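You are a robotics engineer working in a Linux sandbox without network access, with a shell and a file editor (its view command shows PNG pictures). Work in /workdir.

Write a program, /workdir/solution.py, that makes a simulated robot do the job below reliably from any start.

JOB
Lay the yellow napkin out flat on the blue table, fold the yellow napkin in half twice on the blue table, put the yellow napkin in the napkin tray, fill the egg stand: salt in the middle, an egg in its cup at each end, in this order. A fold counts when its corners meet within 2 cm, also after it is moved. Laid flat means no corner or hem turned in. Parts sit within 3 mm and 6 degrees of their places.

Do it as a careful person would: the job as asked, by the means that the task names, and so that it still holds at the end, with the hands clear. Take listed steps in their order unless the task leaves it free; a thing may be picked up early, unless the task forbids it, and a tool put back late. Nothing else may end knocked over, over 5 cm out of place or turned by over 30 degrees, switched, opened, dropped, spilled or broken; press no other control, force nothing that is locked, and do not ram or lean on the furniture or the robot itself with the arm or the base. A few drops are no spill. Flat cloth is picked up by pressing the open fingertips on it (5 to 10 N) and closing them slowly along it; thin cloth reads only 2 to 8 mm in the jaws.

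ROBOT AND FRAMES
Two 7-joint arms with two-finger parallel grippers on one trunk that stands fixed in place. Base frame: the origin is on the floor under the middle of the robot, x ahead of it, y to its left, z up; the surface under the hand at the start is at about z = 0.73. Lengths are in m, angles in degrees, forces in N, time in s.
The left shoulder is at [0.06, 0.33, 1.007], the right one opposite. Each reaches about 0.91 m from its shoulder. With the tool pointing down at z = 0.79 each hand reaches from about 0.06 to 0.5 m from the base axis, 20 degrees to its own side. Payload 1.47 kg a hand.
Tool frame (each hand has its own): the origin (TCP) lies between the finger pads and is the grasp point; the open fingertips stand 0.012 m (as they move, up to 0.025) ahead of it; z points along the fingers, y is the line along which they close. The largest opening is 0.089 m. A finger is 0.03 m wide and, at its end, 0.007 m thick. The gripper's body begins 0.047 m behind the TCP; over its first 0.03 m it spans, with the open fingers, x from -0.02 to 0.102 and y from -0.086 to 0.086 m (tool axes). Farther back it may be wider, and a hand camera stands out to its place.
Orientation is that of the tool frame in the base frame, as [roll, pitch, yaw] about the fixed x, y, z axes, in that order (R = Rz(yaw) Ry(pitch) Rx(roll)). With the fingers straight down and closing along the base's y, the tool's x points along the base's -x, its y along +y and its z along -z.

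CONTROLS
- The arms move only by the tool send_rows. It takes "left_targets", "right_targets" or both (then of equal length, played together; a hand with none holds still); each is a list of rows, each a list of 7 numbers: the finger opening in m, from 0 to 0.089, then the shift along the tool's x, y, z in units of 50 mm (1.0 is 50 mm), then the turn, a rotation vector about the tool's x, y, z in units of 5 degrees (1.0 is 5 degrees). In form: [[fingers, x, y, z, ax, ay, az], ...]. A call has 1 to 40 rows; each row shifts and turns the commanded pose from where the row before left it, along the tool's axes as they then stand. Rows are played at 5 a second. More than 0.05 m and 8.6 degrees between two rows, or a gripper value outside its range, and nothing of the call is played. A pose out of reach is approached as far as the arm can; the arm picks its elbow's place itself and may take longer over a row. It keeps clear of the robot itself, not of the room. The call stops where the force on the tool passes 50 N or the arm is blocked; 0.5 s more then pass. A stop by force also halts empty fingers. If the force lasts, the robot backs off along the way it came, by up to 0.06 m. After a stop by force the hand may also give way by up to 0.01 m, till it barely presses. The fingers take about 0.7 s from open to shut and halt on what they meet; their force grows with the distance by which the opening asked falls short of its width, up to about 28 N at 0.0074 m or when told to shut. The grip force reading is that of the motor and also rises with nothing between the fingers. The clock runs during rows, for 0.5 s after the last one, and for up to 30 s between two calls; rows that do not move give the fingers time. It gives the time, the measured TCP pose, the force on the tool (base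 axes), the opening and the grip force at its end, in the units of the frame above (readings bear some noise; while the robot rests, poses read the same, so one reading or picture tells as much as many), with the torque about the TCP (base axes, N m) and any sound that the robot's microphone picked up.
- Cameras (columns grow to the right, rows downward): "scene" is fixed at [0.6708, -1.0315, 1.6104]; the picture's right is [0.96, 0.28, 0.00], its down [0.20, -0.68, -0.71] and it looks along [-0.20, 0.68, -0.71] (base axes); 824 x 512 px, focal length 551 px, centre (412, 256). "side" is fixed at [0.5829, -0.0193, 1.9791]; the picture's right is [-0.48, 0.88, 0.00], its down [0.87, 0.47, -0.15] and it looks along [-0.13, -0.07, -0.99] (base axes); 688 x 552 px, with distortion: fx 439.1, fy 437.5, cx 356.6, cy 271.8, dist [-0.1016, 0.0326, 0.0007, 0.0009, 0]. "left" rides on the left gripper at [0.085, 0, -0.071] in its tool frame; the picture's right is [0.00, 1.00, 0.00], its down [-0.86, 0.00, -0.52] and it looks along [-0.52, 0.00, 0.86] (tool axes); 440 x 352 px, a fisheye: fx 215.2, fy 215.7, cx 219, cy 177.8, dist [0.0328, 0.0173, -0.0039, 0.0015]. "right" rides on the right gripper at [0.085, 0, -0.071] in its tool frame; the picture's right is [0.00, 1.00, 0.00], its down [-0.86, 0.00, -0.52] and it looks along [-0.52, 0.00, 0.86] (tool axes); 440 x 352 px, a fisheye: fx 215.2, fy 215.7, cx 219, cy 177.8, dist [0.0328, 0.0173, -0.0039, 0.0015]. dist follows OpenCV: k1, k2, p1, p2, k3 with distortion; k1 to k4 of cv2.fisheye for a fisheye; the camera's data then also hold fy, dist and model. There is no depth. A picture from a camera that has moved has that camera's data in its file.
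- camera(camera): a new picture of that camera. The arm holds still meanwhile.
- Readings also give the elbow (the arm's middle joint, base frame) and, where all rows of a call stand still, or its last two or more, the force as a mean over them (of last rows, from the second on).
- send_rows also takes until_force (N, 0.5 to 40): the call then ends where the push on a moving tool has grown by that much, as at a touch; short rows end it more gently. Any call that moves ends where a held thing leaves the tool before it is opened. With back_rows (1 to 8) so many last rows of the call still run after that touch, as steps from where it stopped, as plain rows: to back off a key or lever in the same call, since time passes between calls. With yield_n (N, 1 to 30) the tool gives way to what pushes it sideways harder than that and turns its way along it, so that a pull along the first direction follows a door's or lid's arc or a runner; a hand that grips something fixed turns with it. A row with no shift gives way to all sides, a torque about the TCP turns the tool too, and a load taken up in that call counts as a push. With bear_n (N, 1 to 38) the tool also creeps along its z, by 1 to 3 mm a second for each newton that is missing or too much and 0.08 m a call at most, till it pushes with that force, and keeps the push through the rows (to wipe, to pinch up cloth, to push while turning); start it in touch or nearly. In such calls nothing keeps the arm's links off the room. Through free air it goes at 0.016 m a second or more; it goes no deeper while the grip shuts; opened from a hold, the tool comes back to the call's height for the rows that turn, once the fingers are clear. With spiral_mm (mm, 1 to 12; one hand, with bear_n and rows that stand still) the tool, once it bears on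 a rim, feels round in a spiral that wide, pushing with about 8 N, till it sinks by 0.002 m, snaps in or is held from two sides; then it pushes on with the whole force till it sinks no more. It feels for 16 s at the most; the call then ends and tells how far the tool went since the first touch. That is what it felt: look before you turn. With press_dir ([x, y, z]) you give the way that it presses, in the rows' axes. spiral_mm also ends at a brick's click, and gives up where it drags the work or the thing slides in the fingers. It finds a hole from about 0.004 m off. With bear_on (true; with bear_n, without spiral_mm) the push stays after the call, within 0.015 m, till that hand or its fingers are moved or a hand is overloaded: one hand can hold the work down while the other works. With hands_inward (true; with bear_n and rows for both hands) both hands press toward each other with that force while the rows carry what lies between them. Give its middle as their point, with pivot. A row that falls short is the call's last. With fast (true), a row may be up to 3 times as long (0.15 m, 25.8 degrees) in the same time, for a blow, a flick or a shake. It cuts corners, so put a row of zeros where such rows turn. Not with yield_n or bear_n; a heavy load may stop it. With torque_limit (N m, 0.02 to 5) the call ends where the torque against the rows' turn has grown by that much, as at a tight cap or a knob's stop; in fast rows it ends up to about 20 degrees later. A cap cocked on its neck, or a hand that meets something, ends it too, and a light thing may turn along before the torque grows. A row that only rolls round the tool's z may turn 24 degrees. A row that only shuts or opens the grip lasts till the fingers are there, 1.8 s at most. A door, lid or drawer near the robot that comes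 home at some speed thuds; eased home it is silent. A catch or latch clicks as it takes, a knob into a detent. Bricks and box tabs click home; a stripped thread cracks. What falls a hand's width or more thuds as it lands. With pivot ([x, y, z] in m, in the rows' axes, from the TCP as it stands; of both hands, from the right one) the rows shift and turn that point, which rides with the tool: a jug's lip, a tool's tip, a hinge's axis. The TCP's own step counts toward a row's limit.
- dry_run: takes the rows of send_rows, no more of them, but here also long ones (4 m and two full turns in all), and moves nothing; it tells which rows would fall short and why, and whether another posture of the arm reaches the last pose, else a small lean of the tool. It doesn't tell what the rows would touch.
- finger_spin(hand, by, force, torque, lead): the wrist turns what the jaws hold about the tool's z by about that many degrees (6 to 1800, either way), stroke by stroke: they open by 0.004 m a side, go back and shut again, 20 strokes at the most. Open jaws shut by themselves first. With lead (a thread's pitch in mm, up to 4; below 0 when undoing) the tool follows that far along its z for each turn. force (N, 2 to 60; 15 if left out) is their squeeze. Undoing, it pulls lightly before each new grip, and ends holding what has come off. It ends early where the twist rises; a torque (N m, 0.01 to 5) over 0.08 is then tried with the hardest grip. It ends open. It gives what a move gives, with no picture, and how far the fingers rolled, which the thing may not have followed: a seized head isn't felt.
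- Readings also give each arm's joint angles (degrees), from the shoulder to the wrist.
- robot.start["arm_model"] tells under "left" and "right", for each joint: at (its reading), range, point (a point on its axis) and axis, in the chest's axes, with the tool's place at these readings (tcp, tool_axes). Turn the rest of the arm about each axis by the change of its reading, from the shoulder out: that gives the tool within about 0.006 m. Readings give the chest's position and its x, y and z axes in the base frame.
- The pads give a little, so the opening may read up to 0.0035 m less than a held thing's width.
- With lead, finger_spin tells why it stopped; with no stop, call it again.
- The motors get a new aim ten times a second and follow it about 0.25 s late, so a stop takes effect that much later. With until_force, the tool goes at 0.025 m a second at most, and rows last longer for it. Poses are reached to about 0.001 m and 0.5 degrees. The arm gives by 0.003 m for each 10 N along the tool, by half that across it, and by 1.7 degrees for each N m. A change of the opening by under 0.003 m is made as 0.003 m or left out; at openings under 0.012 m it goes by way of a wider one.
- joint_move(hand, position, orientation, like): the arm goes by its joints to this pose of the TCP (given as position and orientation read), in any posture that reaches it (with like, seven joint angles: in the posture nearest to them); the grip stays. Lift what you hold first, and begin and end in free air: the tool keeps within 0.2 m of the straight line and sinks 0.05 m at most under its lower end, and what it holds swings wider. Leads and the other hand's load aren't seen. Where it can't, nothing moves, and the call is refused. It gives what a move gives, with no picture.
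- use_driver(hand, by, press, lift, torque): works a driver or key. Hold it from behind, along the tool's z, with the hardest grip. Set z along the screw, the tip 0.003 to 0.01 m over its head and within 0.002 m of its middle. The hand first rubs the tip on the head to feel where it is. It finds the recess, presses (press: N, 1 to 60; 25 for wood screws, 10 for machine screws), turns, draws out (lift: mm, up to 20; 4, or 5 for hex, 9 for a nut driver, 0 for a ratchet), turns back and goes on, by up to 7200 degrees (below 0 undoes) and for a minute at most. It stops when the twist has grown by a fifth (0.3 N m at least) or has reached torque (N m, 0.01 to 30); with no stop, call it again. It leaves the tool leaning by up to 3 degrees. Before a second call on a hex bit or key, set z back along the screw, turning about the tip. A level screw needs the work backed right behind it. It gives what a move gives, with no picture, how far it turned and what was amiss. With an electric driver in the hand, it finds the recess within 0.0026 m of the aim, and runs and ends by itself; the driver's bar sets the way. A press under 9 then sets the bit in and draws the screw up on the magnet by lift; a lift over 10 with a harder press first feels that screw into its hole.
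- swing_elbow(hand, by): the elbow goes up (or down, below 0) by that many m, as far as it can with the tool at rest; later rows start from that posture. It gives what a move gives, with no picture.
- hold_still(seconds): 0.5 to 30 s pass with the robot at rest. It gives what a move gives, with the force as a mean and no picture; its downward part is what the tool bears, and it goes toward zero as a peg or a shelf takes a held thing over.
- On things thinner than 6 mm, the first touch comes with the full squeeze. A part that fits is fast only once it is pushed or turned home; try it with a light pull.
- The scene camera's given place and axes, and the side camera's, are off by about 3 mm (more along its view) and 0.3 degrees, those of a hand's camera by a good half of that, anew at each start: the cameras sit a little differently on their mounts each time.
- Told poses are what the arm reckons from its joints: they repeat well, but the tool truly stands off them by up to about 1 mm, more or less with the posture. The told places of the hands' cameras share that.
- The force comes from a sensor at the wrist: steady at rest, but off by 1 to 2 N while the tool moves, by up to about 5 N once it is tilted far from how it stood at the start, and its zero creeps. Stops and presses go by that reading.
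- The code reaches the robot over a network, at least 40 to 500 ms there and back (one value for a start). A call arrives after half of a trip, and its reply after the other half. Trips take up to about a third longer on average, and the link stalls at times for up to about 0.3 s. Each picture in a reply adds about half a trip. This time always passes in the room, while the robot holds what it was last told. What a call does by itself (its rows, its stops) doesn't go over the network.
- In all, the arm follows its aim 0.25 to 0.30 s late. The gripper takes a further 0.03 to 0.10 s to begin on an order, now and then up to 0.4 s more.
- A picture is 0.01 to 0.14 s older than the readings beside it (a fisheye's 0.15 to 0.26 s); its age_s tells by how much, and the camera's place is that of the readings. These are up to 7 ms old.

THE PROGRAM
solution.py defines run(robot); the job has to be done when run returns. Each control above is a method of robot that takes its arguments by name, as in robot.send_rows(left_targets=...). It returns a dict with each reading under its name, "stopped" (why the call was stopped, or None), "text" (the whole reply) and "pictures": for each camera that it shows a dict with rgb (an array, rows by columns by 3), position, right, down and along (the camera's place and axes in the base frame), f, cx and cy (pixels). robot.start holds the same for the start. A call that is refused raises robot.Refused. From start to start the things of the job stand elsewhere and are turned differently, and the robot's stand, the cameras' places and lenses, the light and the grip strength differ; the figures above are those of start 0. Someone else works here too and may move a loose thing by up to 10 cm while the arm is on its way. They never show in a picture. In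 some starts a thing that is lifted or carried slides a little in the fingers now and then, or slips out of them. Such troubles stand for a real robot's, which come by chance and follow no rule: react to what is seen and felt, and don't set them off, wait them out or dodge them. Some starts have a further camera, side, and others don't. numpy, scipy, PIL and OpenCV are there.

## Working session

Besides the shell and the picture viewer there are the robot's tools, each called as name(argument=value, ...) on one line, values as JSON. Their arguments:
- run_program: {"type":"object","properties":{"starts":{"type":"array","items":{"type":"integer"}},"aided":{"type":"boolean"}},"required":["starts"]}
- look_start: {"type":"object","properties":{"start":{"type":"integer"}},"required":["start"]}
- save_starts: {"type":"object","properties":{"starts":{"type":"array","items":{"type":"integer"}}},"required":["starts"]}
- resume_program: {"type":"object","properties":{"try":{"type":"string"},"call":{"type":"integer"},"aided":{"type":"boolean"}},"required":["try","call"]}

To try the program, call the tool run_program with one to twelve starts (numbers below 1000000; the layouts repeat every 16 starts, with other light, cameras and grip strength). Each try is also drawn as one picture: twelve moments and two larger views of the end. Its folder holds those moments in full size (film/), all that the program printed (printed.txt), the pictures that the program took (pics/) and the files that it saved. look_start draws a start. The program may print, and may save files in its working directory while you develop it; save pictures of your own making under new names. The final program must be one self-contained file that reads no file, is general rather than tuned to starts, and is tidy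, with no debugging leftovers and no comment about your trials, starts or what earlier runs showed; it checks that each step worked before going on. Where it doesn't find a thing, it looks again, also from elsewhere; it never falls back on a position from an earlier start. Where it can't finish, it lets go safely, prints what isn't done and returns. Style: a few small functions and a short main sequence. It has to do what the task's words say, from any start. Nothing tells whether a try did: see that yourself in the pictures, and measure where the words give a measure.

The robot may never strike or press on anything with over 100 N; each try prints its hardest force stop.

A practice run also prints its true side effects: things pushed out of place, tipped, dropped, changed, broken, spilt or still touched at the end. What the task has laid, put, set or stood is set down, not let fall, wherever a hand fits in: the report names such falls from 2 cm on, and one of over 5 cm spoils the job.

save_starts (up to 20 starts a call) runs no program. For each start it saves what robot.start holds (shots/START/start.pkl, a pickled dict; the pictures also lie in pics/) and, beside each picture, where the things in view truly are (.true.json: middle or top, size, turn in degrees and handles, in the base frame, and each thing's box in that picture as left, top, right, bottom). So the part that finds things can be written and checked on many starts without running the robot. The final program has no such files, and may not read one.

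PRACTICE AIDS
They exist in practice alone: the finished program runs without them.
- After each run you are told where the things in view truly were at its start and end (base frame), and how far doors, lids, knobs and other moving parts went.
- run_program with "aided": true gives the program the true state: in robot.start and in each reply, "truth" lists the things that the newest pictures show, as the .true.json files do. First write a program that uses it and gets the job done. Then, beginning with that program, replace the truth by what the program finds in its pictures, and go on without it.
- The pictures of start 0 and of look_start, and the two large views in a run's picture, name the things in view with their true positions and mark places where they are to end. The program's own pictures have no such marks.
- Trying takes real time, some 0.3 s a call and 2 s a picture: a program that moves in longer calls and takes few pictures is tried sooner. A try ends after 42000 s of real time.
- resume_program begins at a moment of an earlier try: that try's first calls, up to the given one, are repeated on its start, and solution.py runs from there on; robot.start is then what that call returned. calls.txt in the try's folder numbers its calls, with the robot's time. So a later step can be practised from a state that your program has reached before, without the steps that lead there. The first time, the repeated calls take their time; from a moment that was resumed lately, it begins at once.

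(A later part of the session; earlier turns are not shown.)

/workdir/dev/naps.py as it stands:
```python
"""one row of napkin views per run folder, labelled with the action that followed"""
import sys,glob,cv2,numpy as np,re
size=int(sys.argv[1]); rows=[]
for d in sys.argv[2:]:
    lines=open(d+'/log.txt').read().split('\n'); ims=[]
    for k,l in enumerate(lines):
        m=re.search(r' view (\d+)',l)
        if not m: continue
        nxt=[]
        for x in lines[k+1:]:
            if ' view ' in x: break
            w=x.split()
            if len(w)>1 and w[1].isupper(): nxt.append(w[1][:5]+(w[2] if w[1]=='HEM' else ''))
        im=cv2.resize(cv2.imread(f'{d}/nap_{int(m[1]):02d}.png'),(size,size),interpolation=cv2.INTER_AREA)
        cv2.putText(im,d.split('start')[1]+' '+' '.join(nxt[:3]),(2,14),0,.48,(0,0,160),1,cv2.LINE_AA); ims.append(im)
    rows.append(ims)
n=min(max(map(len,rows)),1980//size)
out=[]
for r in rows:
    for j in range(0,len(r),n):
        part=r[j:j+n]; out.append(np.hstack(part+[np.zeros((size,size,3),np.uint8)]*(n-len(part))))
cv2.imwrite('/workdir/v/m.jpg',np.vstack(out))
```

run_program(starts=[0,1,2,3,4,5,7,8,9,10,12,14], aided=true)

```text
start 0: the program ran to its end; ended at 362 s after 229 calls; force stops 0; side effects: none; picture: runs/014_start0/film.png
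truly, at the start (base frame, m): yellow napkin middle [0.49, -0.239, 0.754], its own corners [[0.557, -0.243, 0.731], [0.499, -0.328, 0.733], [0.45, -0.306, 0.731], [0.51, -0.154, 0.731]], 19% lying open; blue table top [0.551, -0.215, 0.73], turned -90.0 degrees; tray top [0.43, -0.536, 0.736], turned -84.0 degrees; egg cup middle [0.474, 0.206, 0.753], turned -118.0 degrees; boiled egg middle [0.346, 0.148, 0.762], turned -98.0 degrees; egg cup middle [0.442, -0.053, 0.753], turned 177.0 degrees; boiled egg middle [0.454, 0.088, 0.758], turned -89.0 degrees; salt shaker middle [0.361, -0.059, 0.76], turned 162.0 degrees; pulp egg holder middle [0.341, 0.111, 0.74], turned -98.0 degrees; egg stand middle [0.565, 0.12, 0.74], turned -90.0 degrees; napkin tray middle [0.43, -0.536, 0.744], turned -84.0 degrees
truly, at the end (base frame, m): yellow napkin middle [0.435, -0.539, 0.741], its own corners [[0.503, -0.446, 0.737], [0.498, -0.448, 0.74], [0.504, -0.471, 0.753], [0.517, -0.476, 0.75]], 25% lying open; blue table top [0.551, -0.215, 0.73], turned -90.0 degrees; tray top [0.43, -0.536, 0.736], turned -84.0 degrees; egg cup middle [0.474, 0.206, 0.753], turned -118.0 degrees; boiled egg middle [0.346, 0.148, 0.762], turned -98.0 degrees; egg cup middle [0.668, 0.052, 0.753], turned 175.0 degrees; boiled egg middle [0.454, 0.088, 0.758], turned -89.0 degrees; salt shaker middle [0.378, 0.231, 0.76], turned 132.0 degrees; napkin tray middle [0.43, -0.536, 0.744], turned -84.0 degrees; terrace window handle middle [0.774, -0.528, 1.349], turned to 0.0 degrees (shut 0.0, open 90.0); pulp egg holder middle [0.341, 0.111, 0.74], turned -98.0 degrees
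truly, parts that move: radio tuning knob turns from 0 (shut) to 270 (open) degrees: 0 at the start, 0 to 0 on the way, 0 at the end; radio volume knob turns from 0 (shut) to 270 (open) degrees: 0 at the start, 0 to 0 on the way, 0 at the end; terrace window handle turns from 0 (shut) to 90 (open) degrees: 0 at the start, 0 to 0 on the way, 0 at the end; coaster drawer slides from 0 (shut) to 328 (open) mm: 0 at the start, 0 to 0 on the way, 0 at the end

start 1: the program ran to its end; ended at 296 s after 182 calls; force stops 0; side effects: none; picture: runs/014_start1/film.png
truly, at the start (base frame, m): yellow napkin middle [0.66, -0.182, 0.751], its own corners [[0.703, -0.204, 0.731], [0.646, -0.265, 0.731], [0.611, -0.209, 0.768], [0.715, -0.07, 0.731]], 21% lying open; blue table top [0.651, -0.165, 0.73], turned -90.0 degrees; tray top [0.56, -0.497, 0.736], turned -75.0 degrees; egg cup middle [0.543, 0.257, 0.753], turned 40.0 degrees; boiled egg middle [0.379, 0.292, 0.75], turned -137.0 degrees; egg cup middle [0.585, 0.114, 0.753], turned -8.0 degrees; boiled egg middle [0.453, 0.145, 0.762], turned -89.0 degrees; salt shaker middle [0.634, 0.031, 0.76], turned 63.0 degrees; pulp egg holder middle [0.453, 0.182, 0.74], turned -89.0 degrees; egg stand middle [0.665, 0.17, 0.74], turned -90.0 degrees
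truly, at the end (base frame, m): yellow napkin middle [0.62, -0.401, 0.747], its own corners [[0.478, -0.482, 0.741], [0.541, -0.396, 0.737], [0.678, -0.217, 0.731], [0.63, -0.29, 0.744]], 42% lying open; blue table top [0.651, -0.165, 0.73], turned -90.0 degrees; tray top [0.56, -0.497, 0.736], turned -75.0 degrees; egg cup middle [0.543, 0.257, 0.753], turned 40.0 degrees; boiled egg middle [0.379, 0.292, 0.75], turned -137.0 degrees; egg cup middle [0.585, 0.114, 0.753], turned -8.0 degrees; boiled egg middle [0.453, 0.145, 0.762], turned -89.0 degrees; salt shaker middle [0.544, 0.18, 0.76], turned 77.0 degrees; napkin tray middle [0.56, -0.497, 0.744], turned -75.0 degrees; terrace window handle middle [0.874, -0.478, 1.349], turned to 0.0 degrees (shut 0.0, open 90.0); pulp egg holder middle [0.453, 0.182, 0.74], turned -89.0 degrees
truly, parts that move: terrace window handle turns from 0 (shut) to 90 (open) degrees: 0 at the start, 0 to 0 on the way, 0 at the end; radio tuning knob turns from 0 (shut) to 270 (open) degrees: 0 at the start, 0 to 0 on the way, 0 at the end; radio volume knob turns from 0 (shut) to 270 (open) degrees: 0 at the start, 0 to 0 on the way, 0 at the end; coaster drawer slides from 0 (shut) to 328 (open) mm: 0 at the start, 0 to 0 on the way, 0 at the end

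start 2: the program ran to its end; ended at 313 s after 194 calls; force stops 0; side effects: none; picture: runs/014_start2/film.png
truly, at the start (base frame, m): yellow napkin middle [0.553, -0.116, 0.75], its own corners [[0.618, -0.109, 0.731], [0.605, -0.201, 0.731], [0.535, -0.185, 0.731], [0.562, -0.022, 0.731]], 18% lying open; blue table top [0.601, -0.115, 0.73], turned -90.0 degrees; tray top [0.604, -0.388, 0.736], turned -91.0 degrees; egg cup middle [0.508, 0.334, 0.753], turned 92.0 degrees; boiled egg middle [0.319, 0.29, 0.758], turned 144.0 degrees; egg cup middle [0.511, 0.165, 0.753], turned 174.0 degrees; boiled egg middle [0.382, -0.007, 0.758], turned -58.0 degrees; salt shaker middle [0.348, 0.071, 0.76], turned -87.0 degrees; pulp egg holder middle [0.4, 0.22, 0.74], turned -90.0 degrees; egg stand middle [0.615, 0.22, 0.74], turned -90.0 degrees; napkin tray middle [0.604, -0.388, 0.744], turned -91.0 degrees; radio tuning knob middle [0.649, 0.631, 0.956], turned to 0.0 degrees (shut 0.0, open 270.0)
truly, at the end (base frame, m): yellow napkin middle [0.644, -0.301, 0.748], its own corners [[0.624, -0.208, 0.742], [0.535, -0.365, 0.745], [0.682, -0.329, 0.742], [0.619, -0.124, 0.739]], 38% lying open; blue table top [0.601, -0.115, 0.73], turned -90.0 degrees; tray top [0.604, -0.388, 0.736], turned -91.0 degrees; egg cup middle [0.508, 0.334, 0.753], turned 92.0 degrees; boiled egg middle [0.319, 0.29, 0.758], turned 144.0 degrees; egg cup middle [0.511, 0.165, 0.753], turned 174.0 degrees; boiled egg middle [0.4, 0.181, 0.762], turned -58.0 degrees; salt shaker middle [0.493, 0.248, 0.76], turned -87.0 degrees; napkin tray middle [0.604, -0.388, 0.744], turned -91.0 degrees; pulp egg holder middle [0.4, 0.219, 0.74], turned -90.0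 degrees; terrace window handle middle [0.825, -0.428, 1.349], turned to 0.0 degrees (shut 0.0, open 90.0); egg stand middle [0.615, 0.22, 0.74], turned -90.0 degrees
truly, parts that move: radio tuning knob turns from 0 (shut) to 270 (open) degrees: 0 at the start, 0 to 0 on the way, 0 at the end; terrace window handle turns from 0 (shut) to 90 (open) degrees: 0 at the start, 0 to 0 on the way, 0 at the end; radio volume knob turns from 0 (shut) to 270 (open) degrees: 0 at the start, 0 to 0 on the way, 0 at the end; coaster drawer slides from 0 (shut) to 328 (open) mm: 0 at the start, 0 to 0 on the way, 0 at the end

start 3: the program ran to its end; ended at 279 s after 176 calls; force stops 0; side effects: none; picture: runs/014_start3/film.png
truly, at the start (base frame, m): yellow napkin middle [0.527, -0.235, 0.749], its own corners [[0.6, -0.24, 0.731], [0.586, -0.324, 0.734], [0.511, -0.295, 0.731], [0.529, -0.136, 0.731]], 23% lying open; blue table top [0.601, -0.215, 0.73], turned -90.0 degrees; tray top [0.605, -0.518, 0.736], turned -95.0 degrees; egg cup middle [0.522, 0.104, 0.753], turned -3.0 degrees; boiled egg middle [0.345, 0.152, 0.758], turned 54.0 degrees; egg cup middle [0.594, -0.033, 0.753], turned 9.0 degrees; boiled egg middle [0.422, -0.063, 0.758], turned -116.0 degrees; salt shaker middle [0.435, 0.258, 0.76], turned 151.0 degrees; pulp egg holder middle [0.4, 0.12, 0.74], turned -90.0 degrees; egg stand middle [0.615, 0.12, 0.74], turned -90.0 degrees
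truly, at the end (base frame, m): yellow napkin middle [0.497, -0.167, 0.734], its own corners [[0.666, -0.146, 0.731], [0.649, -0.099, 0.746], [0.34, -0.12, 0.749], [0.358, -0.078, 0.731]], 45% lying open; blue table top [0.601, -0.215, 0.73], turned -90.0 degrees; tray top [0.621, -0.484, 0.736], turned -90.0 degrees; egg cup middle [0.522, 0.104, 0.753], turned -3.0 degrees; boiled egg middle [0.345, 0.152, 0.758], turned 54.0 degrees; egg cup middle [0.507, 0.189, 0.753], turned 24.0 degrees; boiled egg middle [0.402, 0.081, 0.762], turned -117.0 degrees; salt shaker middle [0.435, 0.258, 0.76], turned 151.0 degrees; pulp egg holder middle [0.401, 0.118, 0.74], turned -89.0 degrees; egg stand middle [0.615, 0.12, 0.74], turned -90.0 degrees
truly, parts that move: radio tuning knob turns from 0 (shut) to 270 (open) degrees: 0 at the start, 0 to 0 on the way, 0 at the end; terrace window handle turns from 0 (shut) to 90 (open) degrees: 0 at the start, 0 to 0 on the way, 0 at the end; radio volume knob turns from 0 (shut) to 270 (open) degrees: 0 at the start, 0 to 0 on the way, 0 at the end; coaster drawer slides from 0 (shut) to 328 (open) mm: 0 at the start, 0 to 0 on the way, 0 at the end

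start 4: the program ran to its end; ended at 186 s after 107 calls; force stops 0; side effects: none; picture: runs/014_start4/film.png
truly, at the start (base frame, m): yellow napkin middle [0.632, -0.195, 0.751], its own corners [[0.671, -0.238, 0.731], [0.616, -0.306, 0.732], [0.579, -0.185, 0.731], [0.68, -0.11, 0.731]], 18% lying open; blue table top [0.701, -0.165, 0.73], turned -90.0 degrees; tray top [0.714, -0.423, 0.736], turned -76.0 degrees; egg cup middle [0.56, 0.301, 0.753], turned -84.0 degrees; boiled egg middle [0.482, 0.296, 0.758], turned -25.0 degrees; egg cup middle [0.555, 0.047, 0.753], turned -51.0 degrees; boiled egg middle [0.476, -0.036, 0.758], turned 89.0 degrees; salt shaker middle [0.631, 0.272, 0.76], turned -178.0 degrees; pulp egg holder middle [0.5, 0.17, 0.74], turned -90.0 degrees
truly, at the end (base frame, m): yellow napkin middle [0.586, -0.111, 0.733], its own corners [[0.737, -0.001, 0.731], [0.728, -0.049, 0.746], [0.414, -0.065, 0.744], [0.41, -0.058, 0.733]], 50% lying open; blue table top [0.701, -0.165, 0.73], turned -90.0 degrees; tray top [0.714, -0.423, 0.736], turned -76.0 degrees; egg cup middle [0.56, 0.301, 0.753], turned -84.0 degrees; boiled egg middle [0.482, 0.296, 0.758], turned -25.0 degrees; egg cup middle [0.597, 0.148, 0.753], turned -50.0 degrees; boiled egg middle [0.501, 0.133, 0.762], turned 89.0 degrees; salt shaker middle [0.631, 0.272, 0.76], turned -178.0 degrees; pulp egg holder middle [0.501, 0.171, 0.74], turned -90.0 degrees
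truly, parts that move: terrace window handle turns from 0 (shut) to 90 (open) degrees: 0 at the start, 0 to 0 on the way, 0 at the end; radio tuning knob turns from 0 (shut) to 270 (open) degrees: 0 at the start, 0 to 0 on the way, 0 at the end; radio volume knob turns from 0 (shut) to 270 (open) degrees: 0 at the start, 0 to 0 on the way, 0 at the end; coaster drawer slides from 0 (shut) to 328 (open) mm: 0 at the start, 0 to 0 on the way, 0 at the end

start 5: the program ran to its end; ended at 266 s after 168 calls; force stops 0; side effects: none; picture: runs/014_start5/film.png
truly, at the start (base frame, m): yellow napkin middle [0.441, -0.096, 0.751], its own corners [[0.516, -0.093, 0.731], [0.486, -0.186, 0.731], [0.426, -0.164, 0.731], [0.433, 0.031, 0.731]], 21% lying open; blue table top [0.551, -0.115, 0.73], turned -90.0 degrees; tray top [0.452, -0.367, 0.736], turned -117.0 degrees; egg cup middle [0.428, 0.334, 0.753], turned -98.0 degrees; boiled egg middle [0.327, 0.326, 0.758], turned 25.0 degrees; egg cup middle [0.352, 0.102, 0.753], turned 173.0 degrees; boiled egg middle [0.328, 0.242, 0.75], turned -71.0 degrees; salt shaker middle [0.49, 0.053, 0.76], turned 147.0 degrees; pulp egg holder middle [0.419, 0.221, 0.74], turned -97.0 degrees; egg stand middle [0.565, 0.22, 0.74], turned -90.0 degrees; napkin tray middle [0.452, -0.367, 0.744], turned -117.0 degrees
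truly, at the end (base frame, m): yellow napkin middle [0.57, -0.069, 0.734], its own corners [[0.6, -0.236, 0.751], [0.615, 0.067, 0.732], [0.691, 0.071, 0.739], [0.599, -0.243, 0.732]], 46% lying open; blue table top [0.551, -0.115, 0.73], turned -90.0 degrees; tray top [0.452, -0.367, 0.736], turned -117.0 degrees; egg cup middle [0.428, 0.334, 0.753], turned -98.0 degrees; boiled egg middle [0.327, 0.326, 0.758], turned 25.0 degrees; egg cup middle [0.668, 0.189, 0.753], turned 173.0 degrees; boiled egg middle [0.328, 0.242, 0.75], turned -71.0 degrees; salt shaker middle [0.668, 0.278, 0.76], turned 147.0 degrees; pulp egg holder middle [0.419, 0.221, 0.74], turned -97.0 degrees; egg stand middle [0.565, 0.22, 0.74], turned -90.0 degrees; radio tuning knob middle [0.599, 0.631, 0.956], turned to 0.0 degrees (shut 0.0, open 270.0)
truly, parts that move: terrace window handle turns from 0 (shut) to 90 (open) degrees: 0 at the start, 0 to 0 on the way, 0 at the end; radio tuning knob turns from 0 (shut) to 270 (open) degrees: 0 at the start, 0 to 0 on the way, 0 at the end; radio volume knob turns from 0 (shut) to 270 (open) degrees: 0 at the start, 0 to 0 on the way, 0 at the end; coaster drawer slides from 0 (shut) to 328 (open) mm: 0 at the start, 0 to 0 on the way, 0 at the end

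start 7: the program ran to its end; ended at 238 s after 147 calls; force stops 0; side effects: none; picture: runs/014_start7/film.png
truly, at the start (base frame, m): yellow napkin middle [0.61, -0.187, 0.752], its own corners [[0.663, -0.22, 0.731], [0.599, -0.284, 0.731], [0.578, -0.206, 0.731], [0.649, -0.074, 0.731]], 19% lying open; blue table top [0.651, -0.165, 0.73], turned -90.0 degrees; tray top [0.677, -0.481, 0.736], turned -117.0 degrees; egg cup middle [0.484, 0.292, 0.753], turned 33.0 degrees; boiled egg middle [0.376, 0.256, 0.758], turned -129.0 degrees; egg cup middle [0.562, 0.012, 0.753], turned -1.0 degrees; boiled egg middle [0.43, 0.025, 0.758], turned 55.0 degrees; salt shaker middle [0.579, 0.206, 0.76], turned 4.0 degrees; pulp egg holder middle [0.45, 0.17, 0.74], turned -90.0 degrees; egg stand middle [0.665, 0.17, 0.74], turned -90.0 degrees; napkin tray middle [0.677, -0.481, 0.744], turned -117.0 degrees; radio tuning knob middle [0.699, 0.581, 0.956], turned to 0.0 degrees (shut 0.0, open 270.0)
truly, at the end (base frame, m): yellow napkin middle [0.568, -0.122, 0.732], its own corners [[0.685, -0.292, 0.739], [0.425, -0.26, 0.73], [0.412, 0.048, 0.731], [0.66, 0.026, 0.732]], 84% lying open; blue table top [0.651, -0.165, 0.73], turned -90.0 degrees; tray top [0.677, -0.481, 0.736], turned -117.0 degrees; egg cup middle [0.484, 0.292, 0.753], turned 33.0 degrees; boiled egg middle [0.376, 0.256, 0.758], turned -129.0 degrees; egg cup middle [0.539, 0.14, 0.753], turned 59.0 degrees; boiled egg middle [0.449, 0.133, 0.762], turned 56.0 degrees; salt shaker middle [0.579, 0.206, 0.76], turned 4.0 degrees; pulp egg holder middle [0.45, 0.17, 0.74], turned -90.0 degrees; egg stand middle [0.665, 0.17, 0.74], turned -90.0 degrees
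truly, parts that move: radio tuning knob turns from 0 (shut) to 270 (open) degrees: 0 at the start, 0 to 0 on the way, 0 at the end; radio volume knob turns from 0 (shut) to 270 (open) degrees: 0 at the start, 0 to 0 on the way, 0 at the end; coaster drawer slides from 0 (shut) to 328 (open) mm: 0 at the start, 0 to 0 on the way, 0 at the end

start 8: the program ran to its end; ended at 154 s after 99 calls; force stops 0; side effects: none; picture: runs/014_start8/film.png
truly, at the start (base frame, m): yellow napkin middle [0.485, -0.098, 0.751], its own corners [[0.549, -0.125, 0.731], [0.49, -0.2, 0.731], [0.411, -0.128, 0.733], [0.476, 0.02, 0.731]], 19% lying open; blue table top [0.551, -0.065, 0.73], turned -90.0 degrees; tray top [0.56, -0.363, 0.736], turned -90.0 degrees; egg cup middle [0.475, 0.34, 0.753], turned 97.0 degrees; boiled egg middle [0.402, 0.391, 0.758], turned -10.0 degrees; egg cup middle [0.381, 0.051, 0.753], turned 180.0 degrees; boiled egg middle [0.289, 0.247, 0.758], turned -165.0 degrees; salt shaker middle [0.434, 0.254, 0.76], turned -173.0 degrees; pulp egg holder middle [0.35, 0.27, 0.74], turned -90.0 degrees; egg stand middle [0.565, 0.27, 0.74], turned -90.0 degrees; napkin tray middle [0.56, -0.363, 0.744], turned -90.0 degrees; radio tuning knob middle [0.599, 0.681, 0.956], turned to 0.0 degrees (shut 0.0, open 270.0)
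truly, at the end (base frame, m): yellow napkin middle [0.444, -0.047, 0.731], its own corners [[0.614, -0.201, 0.731], [0.286, -0.217, 0.731], [0.269, 0.112, 0.731], [0.603, 0.124, 0.736]], 99% lying open; blue table top [0.551, -0.065, 0.73], turned -90.0 degrees; tray top [0.56, -0.363, 0.736], turned -90.0 degrees; egg cup middle [0.475, 0.34, 0.753], turned 97.0 degrees; boiled egg middle [0.402, 0.391, 0.758], turned -10.0 degrees; egg cup middle [0.667, 0.207, 0.753], turned 179.0 degrees; boiled egg middle [0.289, 0.247, 0.758], turned -165.0 degrees; salt shaker middle [0.434, 0.254, 0.76], turned -173.0 degrees; pulp egg holder middle [0.35, 0.27, 0.74], turned -90.0 degrees; egg stand middle [0.565, 0.27, 0.74], turned -90.0 degrees
truly, parts that move: radio tuning knob turns from 0 (shut) to 270 (open) degrees: 0 at the start, 0 to 0 on the way, 0 at the end; terrace window handle turns from 0 (shut) to 90 (open) degrees: 0 at the start, 0 to 0 on the way, 0 at the end; radio volume knob turns from 0 (shut) to 270 (open) degrees: 0 at the start, 0 to 0 on the way, 0 at the end; coaster drawer slides from 0 (shut) to 328 (open) mm: 0 at the start, 0 to 0 on the way, 0 at the end

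start 9: the program ran to its end; ended at 305 s after 199 calls; force stops 0; side effects: none; picture: runs/014_start9/film.png
truly, at the start (base frame, m): yellow napkin middle [0.486, -0.138, 0.75], its own corners [[0.554, -0.137, 0.731], [0.532, -0.216, 0.733], [0.44, -0.202, 0.731], [0.505, -0.026, 0.731]], 22% lying open; blue table top [0.601, -0.115, 0.73], turned -90.0 degrees; tray top [0.574, -0.366, 0.736], turned -89.0 degrees; egg cup middle [0.488, 0.297, 0.753], turned 72.0 degrees; boiled egg middle [0.393, 0.354, 0.758], turned -148.0 degrees; egg cup middle [0.494, 0.21, 0.753], turned -99.0 degrees; boiled egg middle [0.383, 0.188, 0.762], turned -90.0 degrees; salt shaker middle [0.476, 0.026, 0.76], turned 126.0 degrees; pulp egg holder middle [0.383, 0.225, 0.74], turned -90.0 degrees; egg stand middle [0.615, 0.22, 0.74], turned -90.0 degrees; napkin tray middle [0.574, -0.366, 0.744], turned -89.0 degrees; radio tuning knob middle [0.649, 0.631, 0.956], turned to 0.0 degrees (shut 0.0, open 270.0)
truly, at the end (base frame, m): yellow napkin middle [0.643, -0.119, 0.743], its own corners [[0.694, -0.125, 0.751], [0.656, -0.082, 0.731], [0.748, -0.193, 0.737], [0.693, -0.203, 0.748]], 28% lying open; blue table top [0.601, -0.115, 0.73], turned -90.0 degrees; tray top [0.714, -0.267, 0.736], turned -89.0 degrees; egg cup middle [0.488, 0.297, 0.753], turned 72.0 degrees; boiled egg middle [0.393, 0.354, 0.758], turned -148.0 degrees; egg cup middle [0.494, 0.21, 0.753], turned -99.0 degrees; boiled egg middle [0.383, 0.188, 0.762], turned -90.0 degrees; salt shaker middle [0.547, 0.339, 0.76], turned 66.0 degrees; pulp egg holder middle [0.383, 0.225, 0.74], turned -90.0 degrees; egg stand middle [0.618, 0.224, 0.74], turned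 -88.0 degrees; napkin tray middle [0.714, -0.267, 0.744], turned -89.0 degrees
truly, parts that move: radio tuning knob turns from 0 (shut) to 270 (open) degrees: 0 at the start, 0 to 0 on the way, 0 at the end; radio volume knob turns from 0 (shut) to 270 (open) degrees: 0 at the start, 0 to 0 on the way, 0 at the end; coaster drawer slides from 0 (shut) to 328 (open) mm: 0 at the start, 0 to 0 on the way, 0 at the end

start 10: the program ran to its end; ended at 240 s after 151 calls; force stops 0; side effects: none; picture: runs/014_start10/film.png
truly, at the start (base frame, m): yellow napkin middle [0.613, -0.121, 0.754], its own corners [[0.644, -0.15, 0.731], [0.582, -0.214, 0.731], [0.576, -0.161, 0.757], [0.643, 0.006, 0.732]], 17% lying open; blue table top [0.651, -0.165, 0.73], turned -90.0 degrees; tray top [0.63, -0.507, 0.736], turned -95.0 degrees; egg cup middle [0.584, 0.235, 0.753], turned -3.0 degrees; boiled egg middle [0.5, 0.274, 0.758], turned -174.0 degrees; egg cup middle [0.589, 0.133, 0.753], turned 89.0 degrees; boiled egg middle [0.442, 0.044, 0.762], turned -106.0 degrees; salt shaker middle [0.464, 0.184, 0.76], turned -172.0 degrees; pulp egg holder middle [0.453, 0.08, 0.74], turned -106.0 degrees; egg stand middle [0.665, 0.17, 0.74], turned -90.0 degrees; napkin tray middle [0.63, -0.507, 0.744], turned -95.0 degrees; radio tuning knob middle [0.699, 0.581, 0.956], turned to 0.0 degrees (shut 0.0, open 270.0)
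truly, at the end (base frame, m): yellow napkin middle [0.643, -0.531, 0.751], its own corners [[0.726, -0.458, 0.737], [0.631, -0.474, 0.737], [0.779, -0.529, 0.74], [0.571, -0.536, 0.77]], 21% lying open; blue table top [0.651, -0.165, 0.73], turned -90.0 degrees; tray top [0.63, -0.507, 0.736], turned -95.0 degrees; egg cup middle [0.584, 0.235, 0.753], turned -3.0 degrees; boiled egg middle [0.5, 0.274, 0.758], turned -174.0 degrees; egg cup middle [0.589, 0.133, 0.753], turned 89.0 degrees; boiled egg middle [0.442, 0.044, 0.762], turned -106.0 degrees; salt shaker middle [0.464, 0.184, 0.76], turned -172.0 degrees; napkin tray middle [0.63, -0.507, 0.744], turned -95.0 degrees; terrace window handle middle [0.874, -0.478, 1.349], turned to 0.0 degrees (shut 0.0, open 90.0); pulp egg holder middle [0.453, 0.08, 0.74], turned -106.0 degrees
truly, parts that move: radio tuning knob turns from 0 (shut) to 270 (open) degrees: 0 at the start, 0 to 0 on the way, 0 at the end; terrace window handle turns from 0 (shut) to 90 (open) degrees: 0 at the start, 0 to 0 on the way, 0 at the end

start 12: the program ran to its end; ended at 121 s after 77 calls; force stops 0; side effects: none; picture: runs/014_start12/film.png
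truly, at the start (base frame, m): yellow napkin middle [0.696, -0.058, 0.748], its own corners [[0.765, -0.05, 0.731], [0.751, -0.138, 0.738], [0.677, -0.128, 0.738], [0.694, 0.047, 0.731]], 20% lying open; blue table top [0.701, -0.065, 0.73], turned -90.0 degrees; tray top [0.678, -0.331, 0.736], turned -109.0 degrees; egg cup middle [0.597, 0.397, 0.753], turned 177.0 degrees; boiled egg middle [0.516, 0.381, 0.758], turned -133.0 degrees; egg cup middle [0.755, 0.12, 0.753], turned 128.0 degrees; boiled egg middle [0.442, 0.225, 0.758], turned -25.0 degrees; salt shaker middle [0.603, 0.241, 0.76], turned 26.0 degrees; pulp egg holder middle [0.5, 0.27, 0.74], turned -90.0 degrees; napkin tray middle [0.678, -0.331, 0.744], turned -109.0 degrees
truly, at the end (base frame, m): yellow napkin middle [0.673, -0.021, 0.733], its own corners [[0.764, 0.14, 0.742], [0.752, -0.188, 0.736], [0.743, -0.182, 0.734], [0.727, 0.127, 0.744]], 50% lying open; blue table top [0.701, -0.065, 0.73], turned -90.0 degrees; tray top [0.678, -0.331, 0.736], turned -109.0 degrees; egg cup middle [0.597, 0.397, 0.753], turned 177.0 degrees; boiled egg middle [0.516, 0.381, 0.758], turned -133.0 degrees; egg cup middle [0.616, 0.319, 0.753], turned 98.0 degrees; boiled egg middle [0.442, 0.225, 0.758], turned -25.0 degrees; salt shaker middle [0.603, 0.241, 0.76], turned 26.0 degrees; pulp egg holder middle [0.5, 0.27, 0.74], turned -90.0 degrees
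truly, parts that move: terrace window handle turns from 0 (shut) to 90 (open) degrees: 0 at the start, 0 to 0 on the way, 0 at the end; radio tuning knob turns from 0 (shut) to 270 (open) degrees: 0 at the start, 0 to 0 on the way, 0 at the end; radio volume knob turns from 0 (shut) to 270 (open) degrees: 0 at the start, 0 to 0 on the way, 0 at the end; coaster drawer slides from 0 (shut) to 328 (open) mm: 0 at the start, 0 to 0 on the way, 0 at the end

start 14: the program ran to its end; ended at 288 s after 177 calls; force stops 0; side effects: none; picture: runs/014_start14/film.png
truly, at the start (base frame, m): yellow napkin middle [0.603, -0.031, 0.75], its own corners [[0.679, -0.026, 0.731], [0.649, -0.123, 0.732], [0.597, -0.094, 0.731], [0.6, 0.095, 0.736]], 23% lying open; blue table top [0.651, -0.065, 0.73], turned -90.0 degrees; tray top [0.648, -0.396, 0.736], turned -66.0 degrees; egg cup middle [0.545, 0.346, 0.753], turned 40.0 degrees; boiled egg middle [0.435, 0.302, 0.762], turned -79.0 degrees; egg cup middle [0.546, 0.266, 0.753], turned 180.0 degrees; boiled egg middle [0.449, 0.229, 0.762], turned -79.0 degrees; salt shaker middle [0.412, 0.096, 0.76], turned 104.0 degrees; pulp egg holder middle [0.442, 0.266, 0.74], turned -79.0 degrees; egg stand middle [0.665, 0.27, 0.74], turned -90.0 degrees; napkin tray middle [0.648, -0.396, 0.744], turned -66.0 degrees
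truly, at the end (base frame, m): yellow napkin middle [0.67, -0.347, 0.754], its own corners [[0.737, -0.447, 0.737], [0.734, -0.289, 0.73], [0.688, -0.224, 0.74], [0.726, -0.434, 0.737]], 29% lying open; blue table top [0.651, -0.065, 0.73], turned -90.0 degrees; tray top [0.648, -0.396, 0.736], turned -66.0 degrees; egg cup middle [0.545, 0.346, 0.753], turned 40.0 degrees; boiled egg middle [0.435, 0.302, 0.762], turned -79.0 degrees; egg cup middle [0.546, 0.266, 0.753], turned 180.0 degrees; boiled egg middle [0.449, 0.229, 0.762], turned -79.0 degrees; salt shaker middle [0.413, 0.388, 0.76], turned 59.0 degrees; napkin tray middle [0.648, -0.396, 0.744], turned -66.0 degrees; terrace window handle middle [0.875, -0.378, 1.349], turned to 0.0 degrees (shut 0.0, open 90.0)
truly, parts that move: terrace window handle turns from 0 (shut) to 90 (open) degrees: 0 at the start, 0 to 0 on the way, 0 at the end; radio tuning knob turns from 0 (shut) to 270 (open) degrees: 0 at the start, 0 to 0 on the way, 0 at the end; radio volume knob turns from 0 (shut) to 270 (open) degrees: 0 at the start, 0 to 0 on the way, 0 at the end; coaster drawer slides from 0 (shut) to 328 (open) mm: 0 at the start, 0 to 0 on the way, 0 at the end
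```

```bash
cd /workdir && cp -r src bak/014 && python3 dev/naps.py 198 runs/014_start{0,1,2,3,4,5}
```

```text
(no output)
```

View /workdir/v/m.jpg

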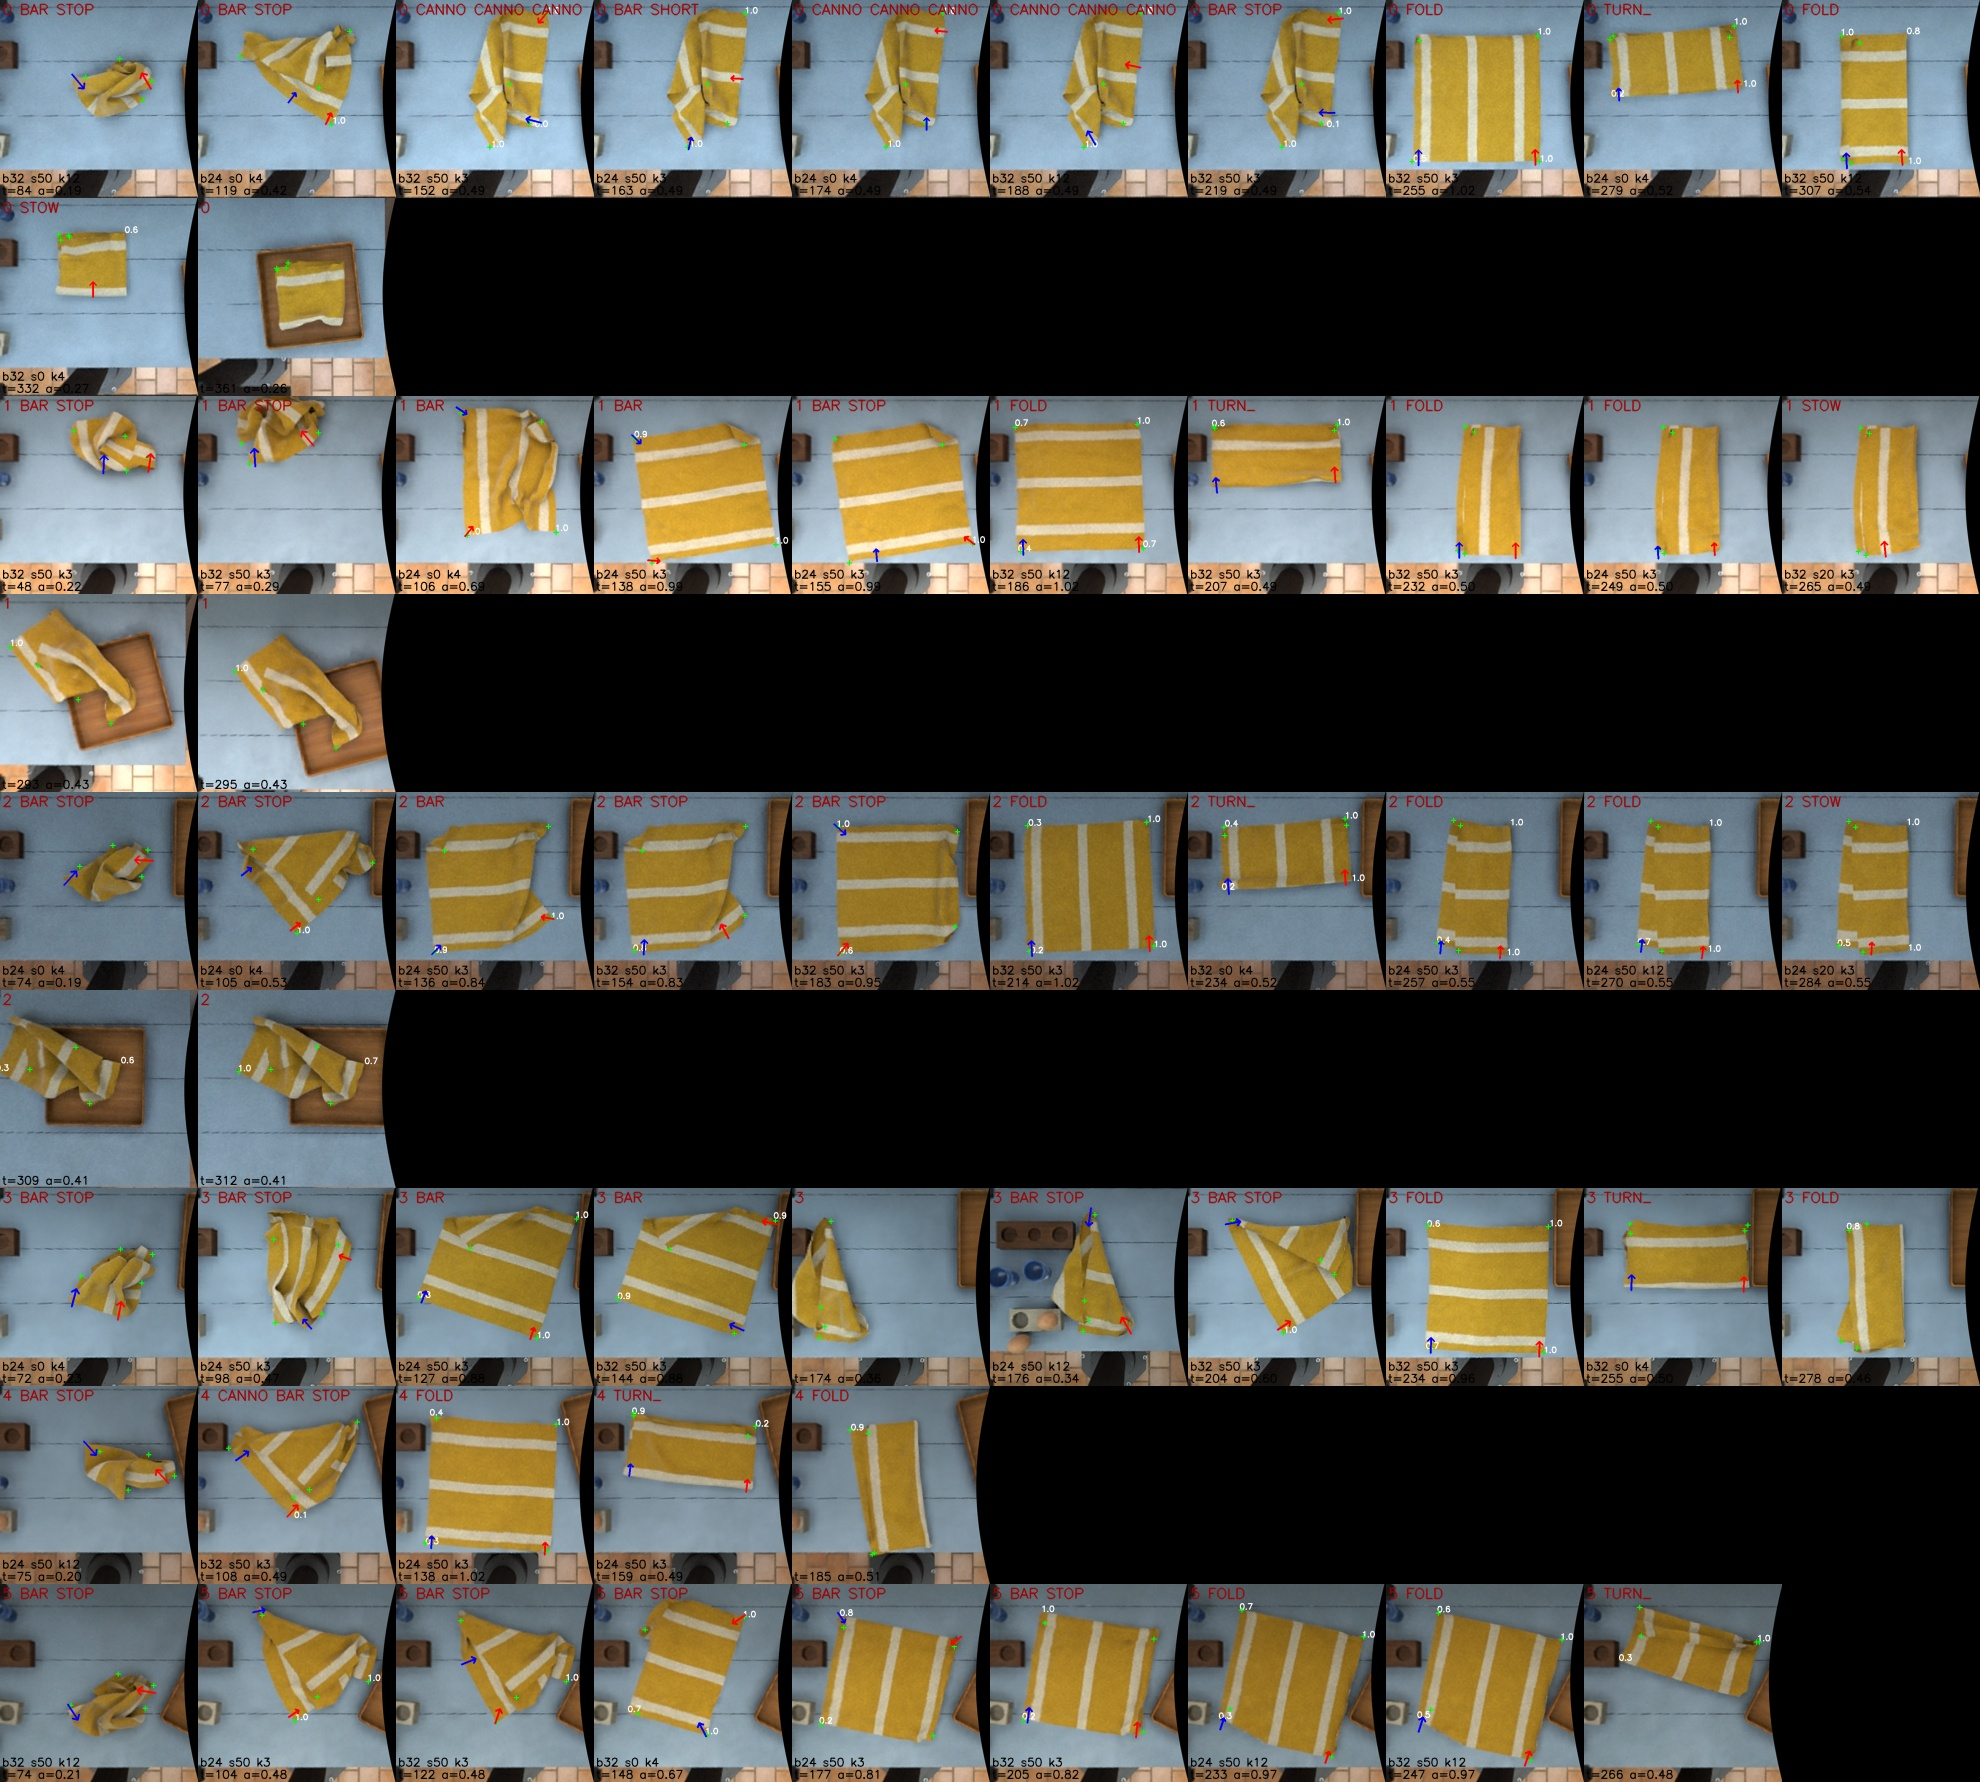

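```bash
cd /workdir; wc -l src/*.py; ls runs | tail -30
```

```text
   46 src/a_head.py
  113 src/b_arms.py
   97 src/c_vision.py
  215 src/d_things.py
  366 src/e_place.py
  136 src/f_napkin.py
  274 src/g_cloth.py
   93 src/y_debug.py
   34 src/z_main.py
 1374 total
009_start23
009_start5
009_start6
010_start0
010_start1
010_start11
010_start14
010_start17
010_start21
010_start23
010_start3
010_start4
010_start5
010_start6
010_start9
011_start17
012_start17
013_start17
014_start0
014_start1
014_start10
014_start12
014_start14
014_start2
014_start3
014_start4
014_start5
014_start7
014_start8
014_start9
```

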